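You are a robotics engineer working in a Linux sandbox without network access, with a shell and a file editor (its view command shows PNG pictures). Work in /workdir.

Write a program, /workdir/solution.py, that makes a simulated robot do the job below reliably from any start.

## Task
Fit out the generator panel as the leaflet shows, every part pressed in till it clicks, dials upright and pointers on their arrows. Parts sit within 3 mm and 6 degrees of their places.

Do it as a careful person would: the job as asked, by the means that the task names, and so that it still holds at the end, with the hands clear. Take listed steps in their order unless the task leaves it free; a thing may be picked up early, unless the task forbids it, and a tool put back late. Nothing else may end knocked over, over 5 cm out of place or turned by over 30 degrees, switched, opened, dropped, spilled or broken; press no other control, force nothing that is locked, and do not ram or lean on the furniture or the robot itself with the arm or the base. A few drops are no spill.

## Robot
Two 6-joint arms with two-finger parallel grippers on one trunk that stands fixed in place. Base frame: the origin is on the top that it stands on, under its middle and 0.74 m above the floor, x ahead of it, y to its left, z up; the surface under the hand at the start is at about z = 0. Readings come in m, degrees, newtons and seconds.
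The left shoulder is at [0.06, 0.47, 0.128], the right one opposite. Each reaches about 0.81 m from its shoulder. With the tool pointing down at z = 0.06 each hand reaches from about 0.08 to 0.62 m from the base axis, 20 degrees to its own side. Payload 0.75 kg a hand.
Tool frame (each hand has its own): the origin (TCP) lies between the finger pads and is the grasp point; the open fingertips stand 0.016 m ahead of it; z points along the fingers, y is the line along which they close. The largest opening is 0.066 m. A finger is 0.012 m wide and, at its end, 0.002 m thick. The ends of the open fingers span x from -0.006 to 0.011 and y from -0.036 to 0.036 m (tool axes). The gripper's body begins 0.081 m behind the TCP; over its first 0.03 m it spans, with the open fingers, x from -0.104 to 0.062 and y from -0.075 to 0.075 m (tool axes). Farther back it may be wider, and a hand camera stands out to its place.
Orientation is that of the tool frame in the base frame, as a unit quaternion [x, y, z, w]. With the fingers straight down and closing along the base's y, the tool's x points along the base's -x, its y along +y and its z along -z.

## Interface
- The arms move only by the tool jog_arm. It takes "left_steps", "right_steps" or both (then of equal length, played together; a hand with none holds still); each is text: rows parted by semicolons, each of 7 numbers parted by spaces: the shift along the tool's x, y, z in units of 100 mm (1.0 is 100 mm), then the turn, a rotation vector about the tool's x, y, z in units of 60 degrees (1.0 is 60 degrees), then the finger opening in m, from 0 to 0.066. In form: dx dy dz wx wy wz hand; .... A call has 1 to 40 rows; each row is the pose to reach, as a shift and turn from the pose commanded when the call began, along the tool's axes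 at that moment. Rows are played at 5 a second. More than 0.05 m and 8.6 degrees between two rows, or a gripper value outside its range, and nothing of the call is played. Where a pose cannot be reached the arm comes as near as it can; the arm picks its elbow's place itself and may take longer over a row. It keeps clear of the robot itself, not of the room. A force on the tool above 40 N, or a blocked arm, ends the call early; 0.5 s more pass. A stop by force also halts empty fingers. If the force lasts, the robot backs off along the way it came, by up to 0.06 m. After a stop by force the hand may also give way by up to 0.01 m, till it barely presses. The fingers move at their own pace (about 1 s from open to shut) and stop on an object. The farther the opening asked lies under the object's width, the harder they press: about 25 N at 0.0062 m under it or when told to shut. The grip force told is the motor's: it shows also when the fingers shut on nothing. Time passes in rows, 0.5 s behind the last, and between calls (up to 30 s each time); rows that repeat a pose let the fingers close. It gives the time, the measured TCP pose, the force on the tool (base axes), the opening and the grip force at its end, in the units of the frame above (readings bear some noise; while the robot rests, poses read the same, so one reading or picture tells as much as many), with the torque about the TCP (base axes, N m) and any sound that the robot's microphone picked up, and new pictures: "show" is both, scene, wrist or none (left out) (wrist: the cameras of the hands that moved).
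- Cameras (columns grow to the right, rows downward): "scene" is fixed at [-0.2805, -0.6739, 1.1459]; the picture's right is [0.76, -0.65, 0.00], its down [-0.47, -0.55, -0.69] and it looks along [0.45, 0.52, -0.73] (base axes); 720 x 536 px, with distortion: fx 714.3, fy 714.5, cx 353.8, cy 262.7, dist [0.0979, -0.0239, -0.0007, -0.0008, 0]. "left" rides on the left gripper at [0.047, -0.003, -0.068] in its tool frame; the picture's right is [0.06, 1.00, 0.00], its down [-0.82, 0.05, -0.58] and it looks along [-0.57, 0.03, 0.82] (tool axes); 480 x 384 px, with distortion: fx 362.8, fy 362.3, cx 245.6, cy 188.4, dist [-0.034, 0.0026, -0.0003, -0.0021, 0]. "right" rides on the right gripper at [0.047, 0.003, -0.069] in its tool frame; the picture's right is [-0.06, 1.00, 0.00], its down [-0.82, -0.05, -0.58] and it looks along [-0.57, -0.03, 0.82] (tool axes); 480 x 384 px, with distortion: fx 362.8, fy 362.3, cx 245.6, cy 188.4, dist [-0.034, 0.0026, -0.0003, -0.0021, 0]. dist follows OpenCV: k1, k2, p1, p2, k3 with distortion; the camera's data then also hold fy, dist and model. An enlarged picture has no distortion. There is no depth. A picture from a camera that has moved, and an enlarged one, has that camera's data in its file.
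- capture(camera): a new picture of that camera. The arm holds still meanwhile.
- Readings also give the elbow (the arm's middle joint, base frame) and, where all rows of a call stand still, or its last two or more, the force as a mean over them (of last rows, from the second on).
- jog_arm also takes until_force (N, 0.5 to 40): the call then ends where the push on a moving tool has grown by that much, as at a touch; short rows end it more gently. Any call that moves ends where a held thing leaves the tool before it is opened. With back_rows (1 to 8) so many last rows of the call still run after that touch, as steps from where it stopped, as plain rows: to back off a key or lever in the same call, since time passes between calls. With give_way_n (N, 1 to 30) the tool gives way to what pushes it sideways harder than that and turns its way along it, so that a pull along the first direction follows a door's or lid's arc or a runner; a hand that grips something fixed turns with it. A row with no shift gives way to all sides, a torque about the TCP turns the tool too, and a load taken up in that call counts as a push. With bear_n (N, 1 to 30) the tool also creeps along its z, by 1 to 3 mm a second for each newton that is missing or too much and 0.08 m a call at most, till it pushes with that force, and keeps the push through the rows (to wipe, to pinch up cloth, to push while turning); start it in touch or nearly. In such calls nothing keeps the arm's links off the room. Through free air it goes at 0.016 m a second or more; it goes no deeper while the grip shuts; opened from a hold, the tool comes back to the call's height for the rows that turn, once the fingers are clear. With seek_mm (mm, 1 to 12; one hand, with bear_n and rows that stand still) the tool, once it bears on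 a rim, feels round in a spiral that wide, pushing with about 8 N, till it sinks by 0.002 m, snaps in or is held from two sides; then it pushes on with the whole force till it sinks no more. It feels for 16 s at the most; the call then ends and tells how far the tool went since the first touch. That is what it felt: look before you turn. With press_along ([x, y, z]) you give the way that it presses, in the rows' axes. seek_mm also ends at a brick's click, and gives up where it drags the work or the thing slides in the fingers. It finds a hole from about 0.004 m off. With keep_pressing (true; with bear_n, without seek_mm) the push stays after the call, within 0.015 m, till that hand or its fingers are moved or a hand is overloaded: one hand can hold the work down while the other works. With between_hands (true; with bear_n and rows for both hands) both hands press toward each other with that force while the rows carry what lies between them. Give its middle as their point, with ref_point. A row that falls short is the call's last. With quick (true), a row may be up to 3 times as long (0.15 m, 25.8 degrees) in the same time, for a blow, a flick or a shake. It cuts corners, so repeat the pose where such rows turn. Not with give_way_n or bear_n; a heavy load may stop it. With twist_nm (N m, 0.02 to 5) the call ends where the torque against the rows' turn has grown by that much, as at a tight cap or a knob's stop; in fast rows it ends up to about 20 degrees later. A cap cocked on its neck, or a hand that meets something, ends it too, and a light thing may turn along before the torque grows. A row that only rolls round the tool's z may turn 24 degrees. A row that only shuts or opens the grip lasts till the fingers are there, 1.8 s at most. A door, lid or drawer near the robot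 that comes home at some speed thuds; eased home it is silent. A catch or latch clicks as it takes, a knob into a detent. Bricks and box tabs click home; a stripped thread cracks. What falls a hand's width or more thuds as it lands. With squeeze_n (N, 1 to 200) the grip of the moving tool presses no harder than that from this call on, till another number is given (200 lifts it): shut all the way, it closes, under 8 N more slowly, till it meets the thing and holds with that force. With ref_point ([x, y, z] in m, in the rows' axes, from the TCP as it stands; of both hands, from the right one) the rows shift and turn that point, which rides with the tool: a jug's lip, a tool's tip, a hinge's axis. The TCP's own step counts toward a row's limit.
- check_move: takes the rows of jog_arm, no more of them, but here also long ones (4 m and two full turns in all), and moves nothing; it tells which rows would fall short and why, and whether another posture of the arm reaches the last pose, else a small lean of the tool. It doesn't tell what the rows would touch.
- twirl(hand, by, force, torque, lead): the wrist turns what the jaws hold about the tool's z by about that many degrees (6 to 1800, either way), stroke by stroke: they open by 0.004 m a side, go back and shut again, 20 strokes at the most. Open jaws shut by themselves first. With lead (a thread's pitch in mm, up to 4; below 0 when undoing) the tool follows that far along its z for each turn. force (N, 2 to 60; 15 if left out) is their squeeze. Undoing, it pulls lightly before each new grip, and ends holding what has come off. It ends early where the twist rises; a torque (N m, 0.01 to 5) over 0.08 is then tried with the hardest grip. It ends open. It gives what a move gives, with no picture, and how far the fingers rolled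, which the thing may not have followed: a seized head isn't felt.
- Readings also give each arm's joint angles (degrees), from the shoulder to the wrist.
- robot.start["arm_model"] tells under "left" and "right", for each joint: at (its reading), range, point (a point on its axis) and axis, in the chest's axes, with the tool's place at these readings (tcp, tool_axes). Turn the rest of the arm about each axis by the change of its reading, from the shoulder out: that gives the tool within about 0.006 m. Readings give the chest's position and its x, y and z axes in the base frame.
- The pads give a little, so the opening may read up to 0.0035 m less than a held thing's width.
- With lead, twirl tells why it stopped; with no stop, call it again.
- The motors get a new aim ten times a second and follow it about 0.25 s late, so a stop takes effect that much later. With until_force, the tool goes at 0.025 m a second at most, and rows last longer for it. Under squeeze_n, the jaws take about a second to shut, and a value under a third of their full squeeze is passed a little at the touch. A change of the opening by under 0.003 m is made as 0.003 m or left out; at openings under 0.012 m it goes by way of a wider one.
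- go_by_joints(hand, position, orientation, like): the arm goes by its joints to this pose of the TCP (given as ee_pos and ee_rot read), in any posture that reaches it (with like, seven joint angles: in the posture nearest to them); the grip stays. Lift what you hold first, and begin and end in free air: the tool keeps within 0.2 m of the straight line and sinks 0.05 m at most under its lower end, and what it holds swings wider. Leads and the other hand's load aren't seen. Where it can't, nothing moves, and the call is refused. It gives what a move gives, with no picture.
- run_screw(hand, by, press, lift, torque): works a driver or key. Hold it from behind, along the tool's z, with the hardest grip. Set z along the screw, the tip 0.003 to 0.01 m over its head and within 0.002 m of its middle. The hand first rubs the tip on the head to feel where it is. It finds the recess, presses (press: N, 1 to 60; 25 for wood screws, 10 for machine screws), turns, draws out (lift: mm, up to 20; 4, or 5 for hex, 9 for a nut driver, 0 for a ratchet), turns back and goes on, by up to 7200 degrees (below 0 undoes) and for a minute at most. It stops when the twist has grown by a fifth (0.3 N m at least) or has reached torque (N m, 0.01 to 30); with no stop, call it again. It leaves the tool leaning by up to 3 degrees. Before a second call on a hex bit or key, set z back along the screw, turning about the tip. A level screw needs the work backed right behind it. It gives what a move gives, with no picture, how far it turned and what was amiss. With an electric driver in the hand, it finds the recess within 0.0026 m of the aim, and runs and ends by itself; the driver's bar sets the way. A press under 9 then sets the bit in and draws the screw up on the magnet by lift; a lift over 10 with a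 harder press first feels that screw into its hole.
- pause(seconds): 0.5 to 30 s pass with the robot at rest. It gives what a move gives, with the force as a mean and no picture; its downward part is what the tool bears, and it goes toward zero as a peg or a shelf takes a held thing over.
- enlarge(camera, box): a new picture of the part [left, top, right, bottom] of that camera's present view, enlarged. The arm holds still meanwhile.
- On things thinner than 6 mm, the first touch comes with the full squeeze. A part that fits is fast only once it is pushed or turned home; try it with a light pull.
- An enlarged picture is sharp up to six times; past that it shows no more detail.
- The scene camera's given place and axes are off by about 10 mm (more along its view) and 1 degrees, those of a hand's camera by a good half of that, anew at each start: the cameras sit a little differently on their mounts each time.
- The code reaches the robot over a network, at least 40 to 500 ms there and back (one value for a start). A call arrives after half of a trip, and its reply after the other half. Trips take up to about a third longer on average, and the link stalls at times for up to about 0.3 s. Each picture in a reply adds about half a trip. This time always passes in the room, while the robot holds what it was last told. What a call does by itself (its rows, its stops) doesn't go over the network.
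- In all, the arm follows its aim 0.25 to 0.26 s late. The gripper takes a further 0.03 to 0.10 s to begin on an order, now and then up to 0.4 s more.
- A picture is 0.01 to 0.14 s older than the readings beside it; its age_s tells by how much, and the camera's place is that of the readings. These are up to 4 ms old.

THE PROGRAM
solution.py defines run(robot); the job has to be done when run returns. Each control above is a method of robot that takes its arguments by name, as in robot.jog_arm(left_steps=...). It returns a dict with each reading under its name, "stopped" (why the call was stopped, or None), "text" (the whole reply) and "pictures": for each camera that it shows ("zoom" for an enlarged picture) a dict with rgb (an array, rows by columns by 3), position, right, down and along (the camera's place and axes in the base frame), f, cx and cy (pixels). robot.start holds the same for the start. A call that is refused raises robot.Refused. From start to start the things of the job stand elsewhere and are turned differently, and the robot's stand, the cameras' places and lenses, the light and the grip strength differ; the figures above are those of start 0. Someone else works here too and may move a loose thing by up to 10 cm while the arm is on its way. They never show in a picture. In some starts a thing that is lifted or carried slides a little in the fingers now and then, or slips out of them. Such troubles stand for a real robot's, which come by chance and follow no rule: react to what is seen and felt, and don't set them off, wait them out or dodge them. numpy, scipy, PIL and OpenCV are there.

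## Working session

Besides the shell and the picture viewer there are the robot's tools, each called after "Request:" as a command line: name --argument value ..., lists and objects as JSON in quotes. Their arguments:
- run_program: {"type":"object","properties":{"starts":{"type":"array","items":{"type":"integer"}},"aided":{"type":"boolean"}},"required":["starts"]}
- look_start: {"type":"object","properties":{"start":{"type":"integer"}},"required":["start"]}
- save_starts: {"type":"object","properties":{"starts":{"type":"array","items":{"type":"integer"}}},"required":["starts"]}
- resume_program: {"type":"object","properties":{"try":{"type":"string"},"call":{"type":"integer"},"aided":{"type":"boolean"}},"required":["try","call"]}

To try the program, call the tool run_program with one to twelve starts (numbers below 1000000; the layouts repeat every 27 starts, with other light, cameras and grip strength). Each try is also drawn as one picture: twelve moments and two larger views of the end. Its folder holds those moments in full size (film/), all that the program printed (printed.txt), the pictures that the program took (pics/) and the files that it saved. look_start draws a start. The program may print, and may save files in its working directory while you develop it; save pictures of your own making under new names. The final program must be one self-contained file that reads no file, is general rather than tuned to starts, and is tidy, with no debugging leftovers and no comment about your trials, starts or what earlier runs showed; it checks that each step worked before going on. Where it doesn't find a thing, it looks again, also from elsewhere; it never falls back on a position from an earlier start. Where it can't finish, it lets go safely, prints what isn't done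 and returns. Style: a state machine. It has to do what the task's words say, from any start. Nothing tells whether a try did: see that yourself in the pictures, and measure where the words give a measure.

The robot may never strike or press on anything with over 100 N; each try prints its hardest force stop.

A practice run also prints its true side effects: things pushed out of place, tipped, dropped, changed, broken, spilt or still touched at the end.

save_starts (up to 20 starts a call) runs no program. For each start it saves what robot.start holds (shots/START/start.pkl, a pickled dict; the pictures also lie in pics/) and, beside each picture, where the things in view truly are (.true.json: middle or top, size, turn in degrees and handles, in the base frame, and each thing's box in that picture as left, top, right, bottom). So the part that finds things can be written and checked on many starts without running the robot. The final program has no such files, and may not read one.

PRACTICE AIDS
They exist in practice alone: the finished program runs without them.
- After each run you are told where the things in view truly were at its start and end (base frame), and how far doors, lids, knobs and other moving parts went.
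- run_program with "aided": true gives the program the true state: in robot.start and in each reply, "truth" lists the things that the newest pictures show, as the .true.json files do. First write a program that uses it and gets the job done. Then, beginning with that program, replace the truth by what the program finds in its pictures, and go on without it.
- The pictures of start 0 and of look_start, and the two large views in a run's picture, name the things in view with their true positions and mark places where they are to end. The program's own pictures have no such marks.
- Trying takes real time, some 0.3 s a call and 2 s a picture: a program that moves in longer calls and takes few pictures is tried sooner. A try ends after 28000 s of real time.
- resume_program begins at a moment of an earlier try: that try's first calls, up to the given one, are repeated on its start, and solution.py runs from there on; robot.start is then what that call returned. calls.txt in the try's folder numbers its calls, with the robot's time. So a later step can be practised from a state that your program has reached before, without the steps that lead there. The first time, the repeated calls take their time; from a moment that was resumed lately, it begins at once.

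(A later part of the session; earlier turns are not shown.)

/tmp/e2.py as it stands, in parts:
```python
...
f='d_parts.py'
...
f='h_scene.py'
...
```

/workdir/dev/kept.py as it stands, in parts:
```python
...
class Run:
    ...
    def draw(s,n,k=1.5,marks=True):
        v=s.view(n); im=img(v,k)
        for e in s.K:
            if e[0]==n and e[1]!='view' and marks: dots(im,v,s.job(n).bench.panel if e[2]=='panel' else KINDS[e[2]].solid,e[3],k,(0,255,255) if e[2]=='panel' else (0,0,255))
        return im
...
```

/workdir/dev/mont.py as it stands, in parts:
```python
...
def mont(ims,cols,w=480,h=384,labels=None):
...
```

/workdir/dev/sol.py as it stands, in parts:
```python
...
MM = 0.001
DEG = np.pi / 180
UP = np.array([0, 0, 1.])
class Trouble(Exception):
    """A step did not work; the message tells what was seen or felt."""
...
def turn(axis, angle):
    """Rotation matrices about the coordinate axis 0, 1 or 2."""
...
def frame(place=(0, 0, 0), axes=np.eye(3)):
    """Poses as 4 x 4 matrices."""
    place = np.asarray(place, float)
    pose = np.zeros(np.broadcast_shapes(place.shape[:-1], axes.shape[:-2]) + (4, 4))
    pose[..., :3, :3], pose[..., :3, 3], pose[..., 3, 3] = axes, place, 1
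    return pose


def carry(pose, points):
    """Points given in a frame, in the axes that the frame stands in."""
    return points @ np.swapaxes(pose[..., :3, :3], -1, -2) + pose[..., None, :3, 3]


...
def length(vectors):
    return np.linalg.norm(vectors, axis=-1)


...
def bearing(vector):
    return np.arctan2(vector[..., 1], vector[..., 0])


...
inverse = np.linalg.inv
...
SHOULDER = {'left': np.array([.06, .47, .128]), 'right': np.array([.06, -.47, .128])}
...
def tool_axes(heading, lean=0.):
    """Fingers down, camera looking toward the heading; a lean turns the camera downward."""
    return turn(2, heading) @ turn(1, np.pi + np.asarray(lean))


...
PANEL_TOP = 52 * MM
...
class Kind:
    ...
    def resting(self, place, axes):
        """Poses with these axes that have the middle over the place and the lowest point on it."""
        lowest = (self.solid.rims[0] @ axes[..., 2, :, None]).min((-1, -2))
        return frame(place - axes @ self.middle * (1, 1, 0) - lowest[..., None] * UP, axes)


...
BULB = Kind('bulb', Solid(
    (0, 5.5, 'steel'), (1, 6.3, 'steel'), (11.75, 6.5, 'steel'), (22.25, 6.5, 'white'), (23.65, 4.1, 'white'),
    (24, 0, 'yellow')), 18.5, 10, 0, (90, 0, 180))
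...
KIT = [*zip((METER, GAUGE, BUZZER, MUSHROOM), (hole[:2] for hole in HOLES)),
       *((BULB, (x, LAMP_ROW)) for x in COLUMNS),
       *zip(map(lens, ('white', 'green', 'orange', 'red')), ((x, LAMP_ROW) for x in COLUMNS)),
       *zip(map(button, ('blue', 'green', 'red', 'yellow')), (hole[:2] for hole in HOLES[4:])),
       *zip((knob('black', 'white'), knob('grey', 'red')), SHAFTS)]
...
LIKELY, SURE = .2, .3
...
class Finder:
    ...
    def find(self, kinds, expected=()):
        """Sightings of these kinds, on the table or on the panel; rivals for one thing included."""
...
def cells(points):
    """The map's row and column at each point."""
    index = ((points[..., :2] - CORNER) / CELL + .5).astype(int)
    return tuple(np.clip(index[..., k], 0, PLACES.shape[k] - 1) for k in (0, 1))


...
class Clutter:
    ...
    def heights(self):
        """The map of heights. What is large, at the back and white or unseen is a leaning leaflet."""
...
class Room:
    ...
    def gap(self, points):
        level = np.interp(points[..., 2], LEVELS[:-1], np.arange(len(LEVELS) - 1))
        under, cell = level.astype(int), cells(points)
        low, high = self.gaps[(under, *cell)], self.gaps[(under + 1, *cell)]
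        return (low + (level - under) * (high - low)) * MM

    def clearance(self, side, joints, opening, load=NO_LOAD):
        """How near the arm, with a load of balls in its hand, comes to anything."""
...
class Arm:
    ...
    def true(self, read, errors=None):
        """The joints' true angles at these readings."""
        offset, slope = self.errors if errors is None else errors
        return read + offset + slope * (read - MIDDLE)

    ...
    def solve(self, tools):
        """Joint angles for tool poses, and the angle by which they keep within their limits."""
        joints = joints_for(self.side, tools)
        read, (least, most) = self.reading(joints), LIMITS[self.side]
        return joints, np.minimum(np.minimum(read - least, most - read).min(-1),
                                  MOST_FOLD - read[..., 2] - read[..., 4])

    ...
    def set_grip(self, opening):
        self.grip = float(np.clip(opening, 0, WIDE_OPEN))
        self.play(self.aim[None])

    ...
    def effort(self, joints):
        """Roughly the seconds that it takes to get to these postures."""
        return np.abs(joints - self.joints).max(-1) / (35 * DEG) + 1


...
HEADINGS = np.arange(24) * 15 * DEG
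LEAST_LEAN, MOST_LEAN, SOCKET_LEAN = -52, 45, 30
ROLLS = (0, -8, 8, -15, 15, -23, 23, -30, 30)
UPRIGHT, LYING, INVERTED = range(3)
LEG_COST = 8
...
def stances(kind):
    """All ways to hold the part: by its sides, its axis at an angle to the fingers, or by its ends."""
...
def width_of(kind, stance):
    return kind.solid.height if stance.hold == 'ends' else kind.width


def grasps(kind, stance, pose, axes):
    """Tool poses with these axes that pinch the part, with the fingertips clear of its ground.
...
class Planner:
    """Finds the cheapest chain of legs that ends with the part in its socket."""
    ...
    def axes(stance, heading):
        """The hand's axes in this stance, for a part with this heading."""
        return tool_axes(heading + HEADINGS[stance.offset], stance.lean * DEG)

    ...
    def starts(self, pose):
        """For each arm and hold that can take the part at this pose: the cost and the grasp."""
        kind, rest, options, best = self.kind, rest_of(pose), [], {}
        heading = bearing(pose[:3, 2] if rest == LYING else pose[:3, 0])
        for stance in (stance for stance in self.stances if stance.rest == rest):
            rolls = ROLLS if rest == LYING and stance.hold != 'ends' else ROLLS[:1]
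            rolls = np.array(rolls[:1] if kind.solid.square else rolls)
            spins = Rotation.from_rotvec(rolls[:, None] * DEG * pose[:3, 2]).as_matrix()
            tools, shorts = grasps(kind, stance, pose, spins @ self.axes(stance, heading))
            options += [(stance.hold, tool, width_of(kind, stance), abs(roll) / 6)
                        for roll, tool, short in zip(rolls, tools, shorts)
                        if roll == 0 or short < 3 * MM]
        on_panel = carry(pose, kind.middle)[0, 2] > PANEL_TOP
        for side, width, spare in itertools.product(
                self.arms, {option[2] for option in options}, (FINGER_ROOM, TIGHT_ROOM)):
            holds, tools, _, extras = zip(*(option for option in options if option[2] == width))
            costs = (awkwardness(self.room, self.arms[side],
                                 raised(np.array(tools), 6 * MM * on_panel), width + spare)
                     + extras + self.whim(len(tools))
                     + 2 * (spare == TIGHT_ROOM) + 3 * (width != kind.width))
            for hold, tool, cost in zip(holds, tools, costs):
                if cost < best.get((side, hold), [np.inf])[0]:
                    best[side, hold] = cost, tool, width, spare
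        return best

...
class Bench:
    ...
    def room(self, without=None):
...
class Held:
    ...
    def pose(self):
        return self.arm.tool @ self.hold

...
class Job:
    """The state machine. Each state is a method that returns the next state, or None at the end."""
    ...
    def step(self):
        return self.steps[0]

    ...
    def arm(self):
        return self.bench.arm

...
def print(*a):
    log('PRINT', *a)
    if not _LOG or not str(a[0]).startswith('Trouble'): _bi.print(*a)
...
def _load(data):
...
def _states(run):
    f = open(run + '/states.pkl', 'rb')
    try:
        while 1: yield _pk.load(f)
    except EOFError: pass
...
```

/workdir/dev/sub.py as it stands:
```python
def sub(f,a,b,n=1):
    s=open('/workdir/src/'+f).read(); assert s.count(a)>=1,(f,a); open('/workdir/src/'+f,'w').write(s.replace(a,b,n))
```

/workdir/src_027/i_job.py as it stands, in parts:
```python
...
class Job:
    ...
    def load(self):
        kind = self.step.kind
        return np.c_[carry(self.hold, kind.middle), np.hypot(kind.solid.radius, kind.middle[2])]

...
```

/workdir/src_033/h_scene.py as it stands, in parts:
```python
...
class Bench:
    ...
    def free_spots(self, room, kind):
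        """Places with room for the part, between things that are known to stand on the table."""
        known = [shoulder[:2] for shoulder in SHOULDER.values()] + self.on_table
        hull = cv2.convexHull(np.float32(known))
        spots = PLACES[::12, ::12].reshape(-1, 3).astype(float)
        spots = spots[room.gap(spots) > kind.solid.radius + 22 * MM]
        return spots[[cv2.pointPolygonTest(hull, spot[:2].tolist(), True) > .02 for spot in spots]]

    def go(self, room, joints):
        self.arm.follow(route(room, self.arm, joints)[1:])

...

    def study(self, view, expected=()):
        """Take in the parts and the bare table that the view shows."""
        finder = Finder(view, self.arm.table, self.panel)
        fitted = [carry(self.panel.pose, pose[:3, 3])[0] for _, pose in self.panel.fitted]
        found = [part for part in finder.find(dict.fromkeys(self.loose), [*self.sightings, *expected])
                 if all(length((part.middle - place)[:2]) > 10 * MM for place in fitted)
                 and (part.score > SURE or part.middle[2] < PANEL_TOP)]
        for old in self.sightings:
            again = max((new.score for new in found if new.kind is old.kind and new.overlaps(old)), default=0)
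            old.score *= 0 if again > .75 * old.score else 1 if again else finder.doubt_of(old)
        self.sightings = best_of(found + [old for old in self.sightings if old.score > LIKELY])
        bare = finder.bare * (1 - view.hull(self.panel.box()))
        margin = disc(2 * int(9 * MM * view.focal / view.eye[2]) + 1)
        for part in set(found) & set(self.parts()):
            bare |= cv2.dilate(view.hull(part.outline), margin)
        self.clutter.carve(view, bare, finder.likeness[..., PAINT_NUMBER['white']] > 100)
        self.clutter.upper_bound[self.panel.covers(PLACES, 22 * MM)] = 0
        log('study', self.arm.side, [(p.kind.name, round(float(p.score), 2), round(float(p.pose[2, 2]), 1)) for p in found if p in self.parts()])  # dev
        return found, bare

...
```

```bash
cd /workdir && grep "verify" runs/033_start*/log.txt | awk '$8<.66' | cut -c1-140; cd dev && cat > t_get.py <<'E'
from kept import *
from sol import _load; from show import draw_map
run='/workdir/runs/033_start13'; R=Run(run); ims=[]
for n in (450,462):
    job=_load([e for e in R.S if e[0]==n and e[1]=='pick'][0][2]); b=job.bench
    h=b.clutter.heights(); i,j=cells(job.part.middle); im=cv2.applyColorMap(np.uint8(np.clip(h/.12,0,1)*255),cv2.COLORMAP_VIRIDIS)
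    for p in b.sightings: cv2.polylines(im,[cv2.convexHull(np.stack(cells(p.outline)[::-1],-1).astype(np.int32))],1,(0,0,255))
    ims.append(cv2.resize(im[i-48:i+48,j-60:j+60][::-1,::-1],(480,384),interpolation=0)); print(job.part.middle,job.part.pose[:3,2],length(job.part.middle-SHOULDER['right']))
ims+=[R.draw(n,1) for n in (450,454,462,465)]
cv2.imwrite('/workdir/v/m.jpg',mont(ims,3,480,384,['m450','m462',450,454,462,465]))
E
python3 t_get.py
```

```text
runs/033_start13/log.txt:[204 405s] == verify buzzer cpu 40
runs/033_start13/log.txt:[293 548s] == verify bulb cpu 46
runs/033_start13/log.txt:[369 665s] == verify bulb cpu 51
runs/033_start13/log.txt:[445 787s] == verify bulb cpu 55
runs/033_start13/log.txt:[544 957s] == verify bulb cpu 65
runs/033_start17/log.txt:[246 442s] == verify buzzer cpu 46
runs/033_start17/log.txt:[344 589s] == verify bulb cpu 56
runs/033_start17/log.txt:[403 679s] == verify bulb cpu 60
runs/033_start17/log.txt:[456 749s] == verify bulb cpu 64
runs/033_start17/log.txt:[540 871s] == verify bulb cpu 70
runs/033_start18/log.txt:[242 495s] == verify buzzer cpu 47
runs/033_start18/log.txt:[353 674s] == verify bulb cpu 54
runs/033_start18/log.txt:[438 824s] == verify bulb cpu 59
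runs/033_start18/log.txt:[520 957s] == verify bulb cpu 63
runs/033_start18/log.txt:[577 1048s] == verify bulb cpu 66
runs/033_start19/log.txt:[264 520s] == verify buzzer cpu 48
runs/033_start19/log.txt:[372 690s] == verify bulb cpu 55
runs/033_start19/log.txt:[449 811s] == verify bulb cpu 61
runs/033_start19/log.txt:[526 928s] == verify bulb cpu 66
runs/033_start19/log.txt:[582 1024s] == verify bulb cpu 69
runs/033_start20/log.txt:[235 397s] == verify buzzer cpu 48
runs/033_start20/log.txt:[327 522s] == verify bulb cpu 54
runs/033_start20/log.txt:[406 625s] == verify bulb cpu 59
runs/033_start20/log.txt:[462 699s] == verify bulb cpu 62
runs/033_start20/log.txt:[543 815s] == verify bulb cpu 66
runs/033_start21/log.txt:[243 488s] == verify buzzer cpu 44
runs/033_start21/log.txt:[367 693s] == verify bulb cpu 51
runs/033_start21/log.txt:[441 800s] == verify bulb cpu 56
runs/033_start21/log.txt:[518 923s] == verify bulb cpu 61
runs/033_start21/log.txt:[610 1084s] == verify bulb cpu 70
runs/033_start25/log.txt:[280 484s] == verify buzzer cpu 51
runs/033_start25/log.txt:[395 647s] == verify bulb cpu 58
runs/033_start25/log.txt:[477 762s] == verify bulb cpu 64
runs/033_start25/log.txt:[553 857s] == verify bulb cpu 69
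runs/033_start25/log.txt:[608 928s] == verify bulb cpu 72
runs/033_start26/log.txt:[236 444s] == verify buzzer cpu 48
runs/033_start26/log.txt:[355 630s] == verify bulb cpu 55
runs/033_start26/log.txt:[439 761s] == verify bulb cpu 62
runs/033_start26/log.txt:[515 860s] == verify bulb cpu 67
runs/033_start26/log.txt:[594 972s] == verify bulb cpu 71
runs/033_start26/log.txt:[607 989s] == verify bulb cpu 72
runs/033_start4/log.txt:[246 492s] == verify buzzer cpu 45
runs/033_start4/log.txt:[357 670s] == verify bulb cpu 50
runs/033_start4/log.txt:[442 810s] == verify bulb cpu 58
runs/033_start4/log.txt:[520 935s] == verify bulb cpu 62
runs/033_start4/log.txt:[626 1108s] == verify bulb cpu 69
[ 0.63 -0.11  0.01] [ 0.86 -0.5   0.  ] 0.6838492005332983
[ 0.63 -0.11  0.01] [ 0.84 -0.55  0.  ] 0.682948064731681
```

View /workdir/v/m.jpg

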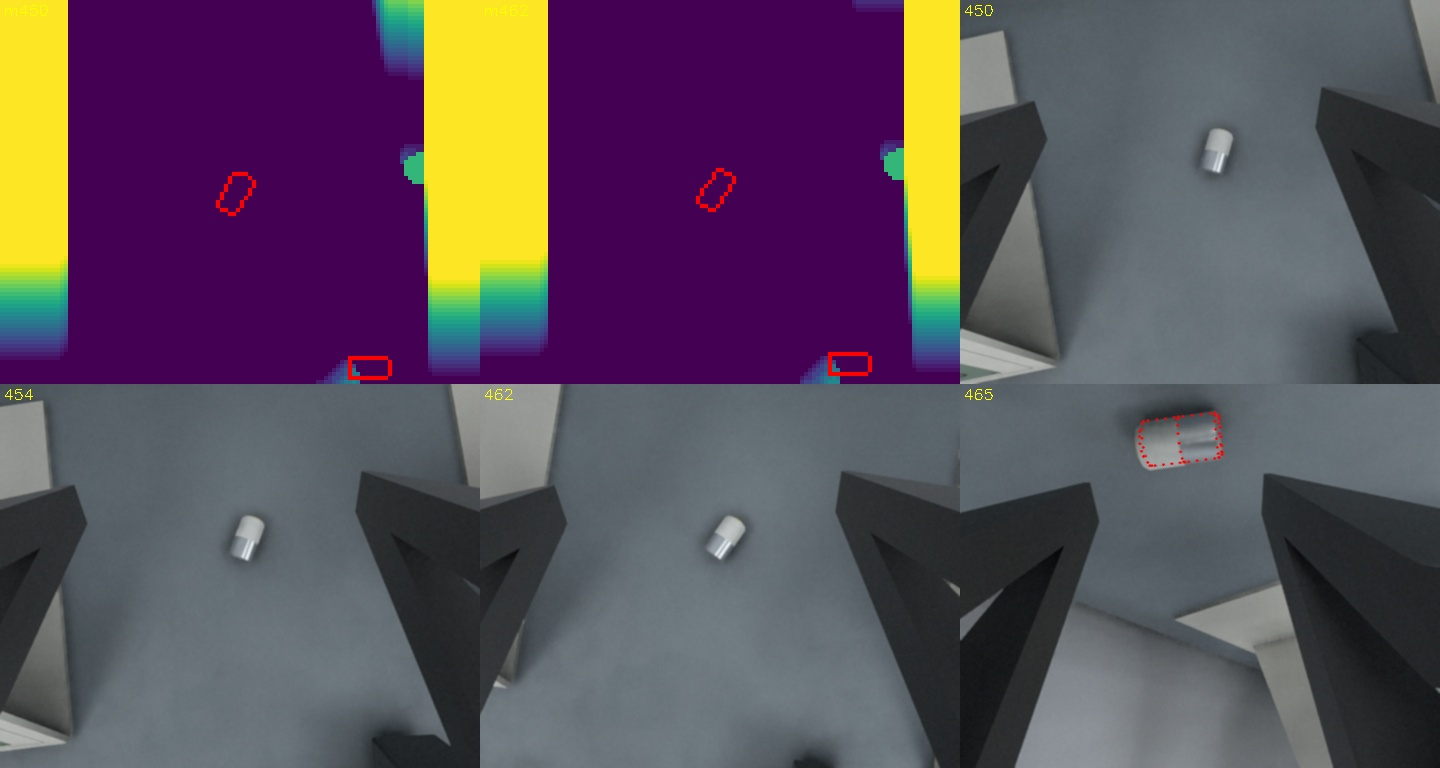

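```bash
cd /workdir && grep -h "s\] verify" runs/033_start*/log.txt | awk '$8<.66' | cut -c1-140; cd dev && cat > t_get2.py <<'E'
from kept import *
from sol import _load
run='/workdir/runs/033_start13'; R=Run(run)
job=_load([e for e in R.S if e[0]==450 and e[1]=='pick'][0][2]); b=job.bench; room=b.room(without=job.part); pose=job.part.pose; kind=BULB; arm=b.arms['right']
print(arm.errors/DEG); out=[]
for st in stances(kind):
    if st.rest!=LYING: continue
    for roll in (ROLLS if st.hold!='ends' else [0]):
        spin=Rotation.from_rotvec(roll*DEG*pose[:3,2]).as_matrix(); t,short=grasps(kind,st,pose,spin@Planner.axes(st,bearing(pose[:3,2])))
        j,m=arm.solve(t)
        if m>-2*DEG: out.append((st.hold=='ends',st.offset,st.lean,roll,round(m/DEG,1),round(room.clearance('right',j,width_of(kind,st)+.016)/MM,1),round(short/MM,1),(j/DEG).round()))
for o in out[::max(1,len(out)//30)]: print(*o)
print(len(out))
E
python3 t_get2.py; cd ..; python3 - <<'E'
import json,numpy as np
P=[]
for s in range(27):
    T=json.load(open(f'shots/{s}/pics/000_scene.true.json'))['things']
    for t in T[1:]: P.append((s,*t['centre'][:2],min(np.hypot(t['centre'][0]-.06,t['centre'][1]-y) for y in(.47,-.47)),t['name'] if 'name' in t else ''))
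P.sort(key=lambda p:-p[3]); print([(p[0],round(p[1],2),round(p[2],2),round(p[3],3)) for p in P[:14]]); A=np.array([p[1:4] for p in P]); print(A.min(0),A.max(0),len(A))
E
```

```text
[[-0.68 -0.76 -0.32  4.02 -2.82 -3.01]
 [-0.16  0.14 -0.38 -0.39 -0.19  0.01]]
False 0 -50 15 5.0 4.0 4.9 [ 44.  61.  43. -54.  60. 104.]
False 0 -50 30 13.0 3.0 6.5 [ 43.  53.  62. -66.  45. 130.]
False 0 -45 23 11.5 8.0 5.8 [ 43.  55.  55. -52.  48. 111.]
False 0 -40 15 6.5 14.0 4.9 [ 42.  60.  41. -40.  59.  93.]
False 0 -40 30 16.1 2.0 6.5 [ 40.  50.  63. -52.  38. 116.]
False 0 -35 23 13.1 7.8 5.7 [ 40.  53.  54. -36.  46.  97.]
False 0 -30 15 5.6 18.0 4.7 [ 39.  61.  36. -26.  61.  81.]
False 0 -30 30 17.3 -1.0 6.3 [ 37.  49.  62. -31.  35.  96.]
False 0 -25 23 12.7 9.0 5.5 [ 36.  54.  50. -19.  48.  81.]
False 0 -20 15 0.1 22.0 4.3 [ 36.  66.  22. -13.  70.  71.]
False 0 -20 30 16.6 -7.0 5.9 [34. 50. 58. -9. 37. 75.]
False 0 -15 30 15.5 -7.0 5.7 [32. 51. 55. -0. 41. 66.]
False 0 -10 30 13.7 -7.0 5.4 [30. 53. 51.  8. 46. 59.]
False 0 -5 30 11.3 -7.0 5.1 [28. 55. 46. 14. 51. 54.]
False 0 5 30 2.8 -30.7 5.1 [25. 64. 29. 23. 66. 49.]
False 12 0 30 9.3 -9.2 4.7 [  28.   57.   42.   19.   56. -129.]
False 12 5 30 12.3 -1.0 5.1 [  29.   54.   48.   14.   50. -126.]
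False 12 10 30 14.5 4.0 5.4 [  31.   52.   53.    7.   45. -120.]
False 12 15 30 16.0 9.0 5.7 [  33.   50.   56.   -1.   40. -113.]
False 12 20 23 12.2 19.0 5.2 [  35.   54.   48.  -12.   50. -105.]
False 12 25 15 4.7 24.0 4.5 [  38.   62.   33.  -20.   64. -103.]
False 12 25 30 17.3 3.7 6.1 [ 36.  49.  61. -21.  35. -94.]
False 12 30 23 13.2 12.4 5.6 [ 39.  53.  53. -29.  46. -90.]
False 12 35 15 6.5 18.0 4.8 [ 41.  60.  40. -34.  59. -92.]
False 12 35 30 16.6 2.9 6.4 [ 39.  50.  63. -43.  36. -72.]
False 12 40 23 12.2 5.3 5.8 [ 42.  54.  55. -45.  47. -75.]
False 12 45 15 5.6 -0.4 4.9 [ 44.  61.  43. -47.  59. -81.]
False 12 45 30 14.1 -3.4 6.5 [ 43.  52.  62. -60.  41. -56.]
True 6 -36 0 12.4 -10.4 2.6 [ 27.  54.  51.  26.  47. -46.]
True 18 27 0 6.9 -7.0 2.3 [ 28.  59.  37.  16.  61. 143.]
True 18 45 0 16.5 -29.0 2.7 [ 25.  50.  64.  44.  35. 116.]
61
[(2, 0.58, -0.05, np.float64(0.667)), (13, 0.61, -0.12, np.float64(0.657)), (5, 0.62, -0.18, np.float64(0.632)), (12, 0.6, -0.16, np.float64(0.628)), (14, 0.61, -0.18, np.float64(0.622)), (2, 0.47, 0.03, np.float64(0.603)), (3, 0.6, -0.21, np.float64(0.6)), (4, 0.48, 0.04, np.float64(0.6)), (21, 0.57, -0.15, np.float64(0.599)), (18, 0.57, -0.16, np.float64(0.598)), (6, 0.47, 0.04, np.float64(0.598)), (8, 0.55, -0.12, np.float64(0.596)), (2, 0.5, -0.07, np.float64(0.593)), (24, 0.45, -0.03, np.float64(0.59))]
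[ 0.01       -0.237       0.13661991] [0.631      0.585      0.66670608] 405
```

```bash
cd /workdir/dev && cat > t_rand.py <<'E'
# planner feasibility on real maps: every loose part's place, as a lying bulb/button at random turns
from kept import *
from sol import _load,_states
import collections,time
rng=np.random.default_rng(0); cnt=collections.Counter(); bad=[]; t0=time.time()
BTN=[k for k,_ in KIT if k.name=='red button'][0]
for run in sorted(glob.glob('/workdir/runs/03[13]_start*')):
    job=_load([e for e in _states(run) if e[1]=='choose'][0][2]); b=job.bench
    parts=[p for p in b.parts() if p.score>SURE]; room0=b.room()
    far=sorted(parts,key=lambda p:-min(length((p.middle-s)[:2]) for s in SHOULDER.values()))[:2]
    near=sorted(parts,key=lambda p:min(length((p.middle-s)[:2]) for s in SHOULDER.values()))[:1]
    hard=[parts[i] for i in rng.choice(len(parts),2,replace=False)]
    for p in far+near+hard:
        room=b.room(without=p)
        for kind in (BULB,BTN):
            pl=Planner.__new__(Planner); pl.arms,pl.room,pl.kind,pl.whim=b.arms,room,kind,lambda n:np.zeros(n); pl.stances=list(stances(kind))
            for k in range(4):
                yaw=rng.uniform(0,7); pose=kind.resting(p.middle*(1,1,0),turn(2,yaw)@turn(1,kind.tilts[0]))
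                s=pl.starts(pose); c=min([v[0] for v in s.values()],default=np.inf); cnt[kind.name,'fail' if c==np.inf else 'hard' if c>12 else 'ok']+=1
                if c>12: bad.append((run[-11:],kind.name,(p.middle[:2]/MM).round(),round(yaw/DEG),round(c,1)))
print(cnt,time.time()-t0)
for x in bad: print(*x)
E
python3 t_rand.py | cut -c1-300 | tail -30
cat > e3.py <<'E'
from sub import sub
sub('g_plan.py',"ROLLS = (0, -8, 8, -15, 15, -23, 23, -30, 30)\n","""# By how many degrees the hand may be off square to a lying part: round its axis, and round UP.
OFF_SQUARE = np.array([*itertools.product((0, -8, 8, -15, 15, -23, 23, -30, 30), (0, -10, 10, -20, 20))])
""")
sub('g_plan.py',"""            rolls = ROLLS if rest == LYING and stance.hold != 'ends' else ROLLS[:1]
            rolls = np.array(rolls[:1] if kind.solid.square else rolls)
            spins = Rotation.from_rotvec(rolls[:, None] * DEG * pose[:3, 2]).as_matrix()
            tools, shorts = grasps(kind, stance, pose, spins @ self.axes(stance, heading))
            options += [(stance.hold, tool, width_of(kind, stance), abs(roll) / 6)
                        for roll, tool, short in zip(rolls, tools, shorts)
                        if roll == 0 or short < 3 * MM]
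""","""            round_side = rest == LYING and stance.hold != 'ends' and not kind.solid.square
            rolls, skews = OFF_SQUARE[:None if round_side else 1].T
            spins = turn(2, skews * DEG) @ Rotation.from_rotvec(rolls[:, None] * DEG * pose[:3, 2]).as_matrix()
            tools, shorts = grasps(kind, stance, pose, spins @ self.axes(stance, heading))
            extras = np.abs(rolls) / 6 + np.abs(skews) / 2 + 6 * np.maximum(shorts / MM - 3, 0)
            options += [(stance.hold, tool, width_of(kind, stance), extra)
                        for tool, extra in zip(tools, extras)]
""")
E
python3 e3.py; cd ..; python3 dev/build.py "dict()"; cd dev; python3 t_rand.py | cut -c1-300 | tail -30
```

```text
031_start12 red button [156. 584.] 154 inf
/031_start2 bulb [ 96. -99.] 337 inf
/031_start2 red button [ 96. -99.] 173 12.1
031_start23 bulb [ 54. 299.] 365 inf
031_start23 bulb [ 54. 299.] 4 inf
031_start23 bulb [ 54. 299.] 32 inf
031_start26 bulb [256.  -2.] 128 inf
031_start26 bulb [256.  -2.] 75 inf
031_start26 bulb [256.  -2.] 270 inf
031_start26 bulb [256.  -2.] 78 inf
031_start26 red button [256.  -2.] 232 inf
031_start26 red button [256.  -2.] 242 inf
031_start26 red button [256.  -2.] 386 inf
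031_start26 red button [256.  -2.] 29 inf
/031_start8 bulb [470.  63.] 234 inf
/031_start8 red button [470.  63.] 228 inf
/031_start8 red button [470.  63.] 146 inf
/031_start8 red button [470.  63.] 132 12.0
033_start19 bulb [ 46. 285.] 27 inf
033_start19 bulb [ 46. 285.] 310 inf
033_start26 bulb [467.  94.] 143 inf
033_start26 bulb [257.  -2.] 30 inf
033_start26 bulb [257.  -2.] 4 inf
033_start26 bulb [257.  -2.] 117 inf
033_start26 bulb [257.  -2.] 161 inf
033_start26 red button [257.  -2.] 389 inf
033_start26 red button [257.  -2.] 29 inf
033_start26 red button [257.  -2.] 313 inf
033_start26 red button [257.  -2.] 191 inf
/033_start4 red button [453.  90.] 231 inf
2318 lines
Counter({('bulb', 'ok'): 327, ('red button', 'ok'): 327, ('bulb', 'fail'): 8, ('red button', 'fail'): 8, ('bulb', 'hard'): 5, ('red button', 'hard'): 5}) 39.08133840560913
031_start12 bulb [ 602. -153.] 16 12.5
031_start12 bulb [156. 584.] 120 30.3
031_start12 red button [156. 584.] 154 20.1
/031_start2 bulb [ 96. -99.] 337 22.7
/031_start2 red button [ 96. -99.] 173 12.1
031_start23 bulb [ 54. 299.] 32 14.1
031_start26 bulb [256.  -2.] 128 inf
031_start26 bulb [256.  -2.] 75 inf
031_start26 bulb [256.  -2.] 270 inf
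031_start26 bulb [256.  -2.] 78 inf
031_start26 red button [256.  -2.] 232 inf
031_start26 red button [256.  -2.] 242 inf
031_start26 red button [256.  -2.] 386 inf
031_start26 red button [256.  -2.] 29 inf
/031_start8 bulb [470.  63.] 234 12.5
/031_start8 red button [470.  63.] 228 13.6
/031_start8 red button [470.  63.] 132 12.0
033_start26 bulb [257.  -2.] 30 inf
033_start26 bulb [257.  -2.] 4 inf
033_start26 bulb [257.  -2.] 117 inf
033_start26 bulb [257.  -2.] 161 inf
033_start26 red button [257.  -2.] 389 inf
033_start26 red button [257.  -2.] 29 inf
033_start26 red button [257.  -2.] 313 inf
033_start26 red button [257.  -2.] 191 inf
/033_start4 red button [453.  90.] 231 14.3
```

```bash
cd /workdir/dev && cat > t_onp.py <<'E'
from kept import *
from sol import _load,_states
for run in sorted(glob.glob('/workdir/runs/03[13]_start*')):
    out=set()
    for e in _states(run):
        if e[1]!='choose': continue
        b=_load(e[2]).bench
        for p in b.parts():
            if p.middle[2]>PANEL_TOP: out.add((p.kind.name,tuple((carry(inverse(b.panel.pose),p.middle)[0]/MM/5).round().astype(int)*5),round(float(p.score),2),round(float(p.pose[2,2]),1)))
    if out: print(run[-11:],str(out).replace('np.int64',''))
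E
python3 t_onp.py | cut -c1-600
```

```text
031_start26 {('bulb', ((110), (-65), (10)), 0.3, -1.0), ('red button', ((-5), (-70), (15)), 0.33, 1.0), ('bulb', ((115), (-5), (10)), 0.33, -1.0), ('bulb', ((-105), (-20), (5)), 0.3, -0.0), ('red lens', ((-5), (-65), (15)), 0.37, 1.0), ('red button', ((-5), (-70), (15)), 0.3, 1.0), ('bulb', ((-75), (-35), (5)), 0.36, -0.0), ('bulb', ((-110), (-20), (5)), 0.31, -0.0), ('bulb', ((-110), (-20), (5)), 0.34, 0.0), ('bulb', ((110), (-65), (10)), 0.31, -1.0), ('bulb', ((-105), (-20), (5)), 0.31, 0.0), ('bulb', ((-75), (-30), (5)), 0.3, 0.0), ('red button', ((0), (-60), (15)), 0.32, 1.0), ('red button
033_start26 {('bulb', ((110), (-65), (10)), 0.31, -1.0)}
```

```bash
cd /workdir/dev && cat > e4.py <<'E'
from sub import sub
sub('h_scene.py',"""        fitted = [carry(self.panel.pose, pose[:3, 3])[0] for _, pose in self.panel.fitted]
        found = [part for part in finder.find(dict.fromkeys(self.loose), [*self.sightings, *expected])
                 if all(length((part.middle - place)[:2]) > 10 * MM for place in fitted)
                 and (part.score > SURE or part.middle[2] < PANEL_TOP)]
""","""        found = finder.find(dict.fromkeys(self.loose), [*self.sightings, *expected])
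        found = [part for part in found if self.is_credible(part)]
""")
sub('h_scene.py',"""    def study(self, view, expected=()):
""","""    def is_credible(self, part):
        \"\"\"On the panel a sighting has to be sure, and clear of what is known to stand there.\"\"\"
        place = carry(inverse(self.panel.pose), part.middle)[0]
        belongs = any(kind is part.kind and length(place[:2] / MM - at) < 10 for kind, at in KIT)
        known = self.panel.fitted if belongs else self.panel.standing
        return (all(length(place[:2] - pose[:2, 3]) > 10 * MM for _, pose in known)
                and (place[2] < 0 or part.score > SURE))

    def study(self, view, expected=()):
""")
E
python3 e4.py; cat >> harness.py <<'E'
def _drops(job, leans, height, spare=.05):
    job.dropped = []
    def wrap(f):
        def g(job):
            kind = job.step.kind
            if kind.name in job.dropped: return f(job)
            job.dropped.append(kind.name); b = job.bench; room = b.room(); arm = job.arm
            spots = b.free_spots(room, kind); spots = spots[room.gap(spots) > spare]
            axes = tool_axes(HEADINGS[:, None], np.array([np.random.default_rng(int(b.panel.pose[0, 3] * 1e6) + len(job.dropped)).choice(leans)]) * DEG).reshape(-1, 3, 3)
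            tools = frame(spots[:, None] + (0, 0, height), axes).reshape(-1, 4, 4); j, m = arm.solve(tools); j = j[m > 3 * DEG]
            j = j[room.clearance(arm.side, j, .066, arm.load) > .015]
            if not len(j): return f(job)
            b.go(room, j[np.argmin(arm.effort(j))]); grip = arm.grip; arm.set_grip(.066); arm.set_grip(.066); arm.set_grip(grip)
            raise Trouble('TESTDROP')
        g.__name__ = f.__name__; return g
    Job.insert, Job.set_down = wrap(Job.insert), wrap(Job.set_down)
E
cd .. && python3 dev/build.py "dict(until=1500,steps=4,setup='_drops(job,(-65,-50,-80,50,65),.1)')"
```

```text
2340 lines
```

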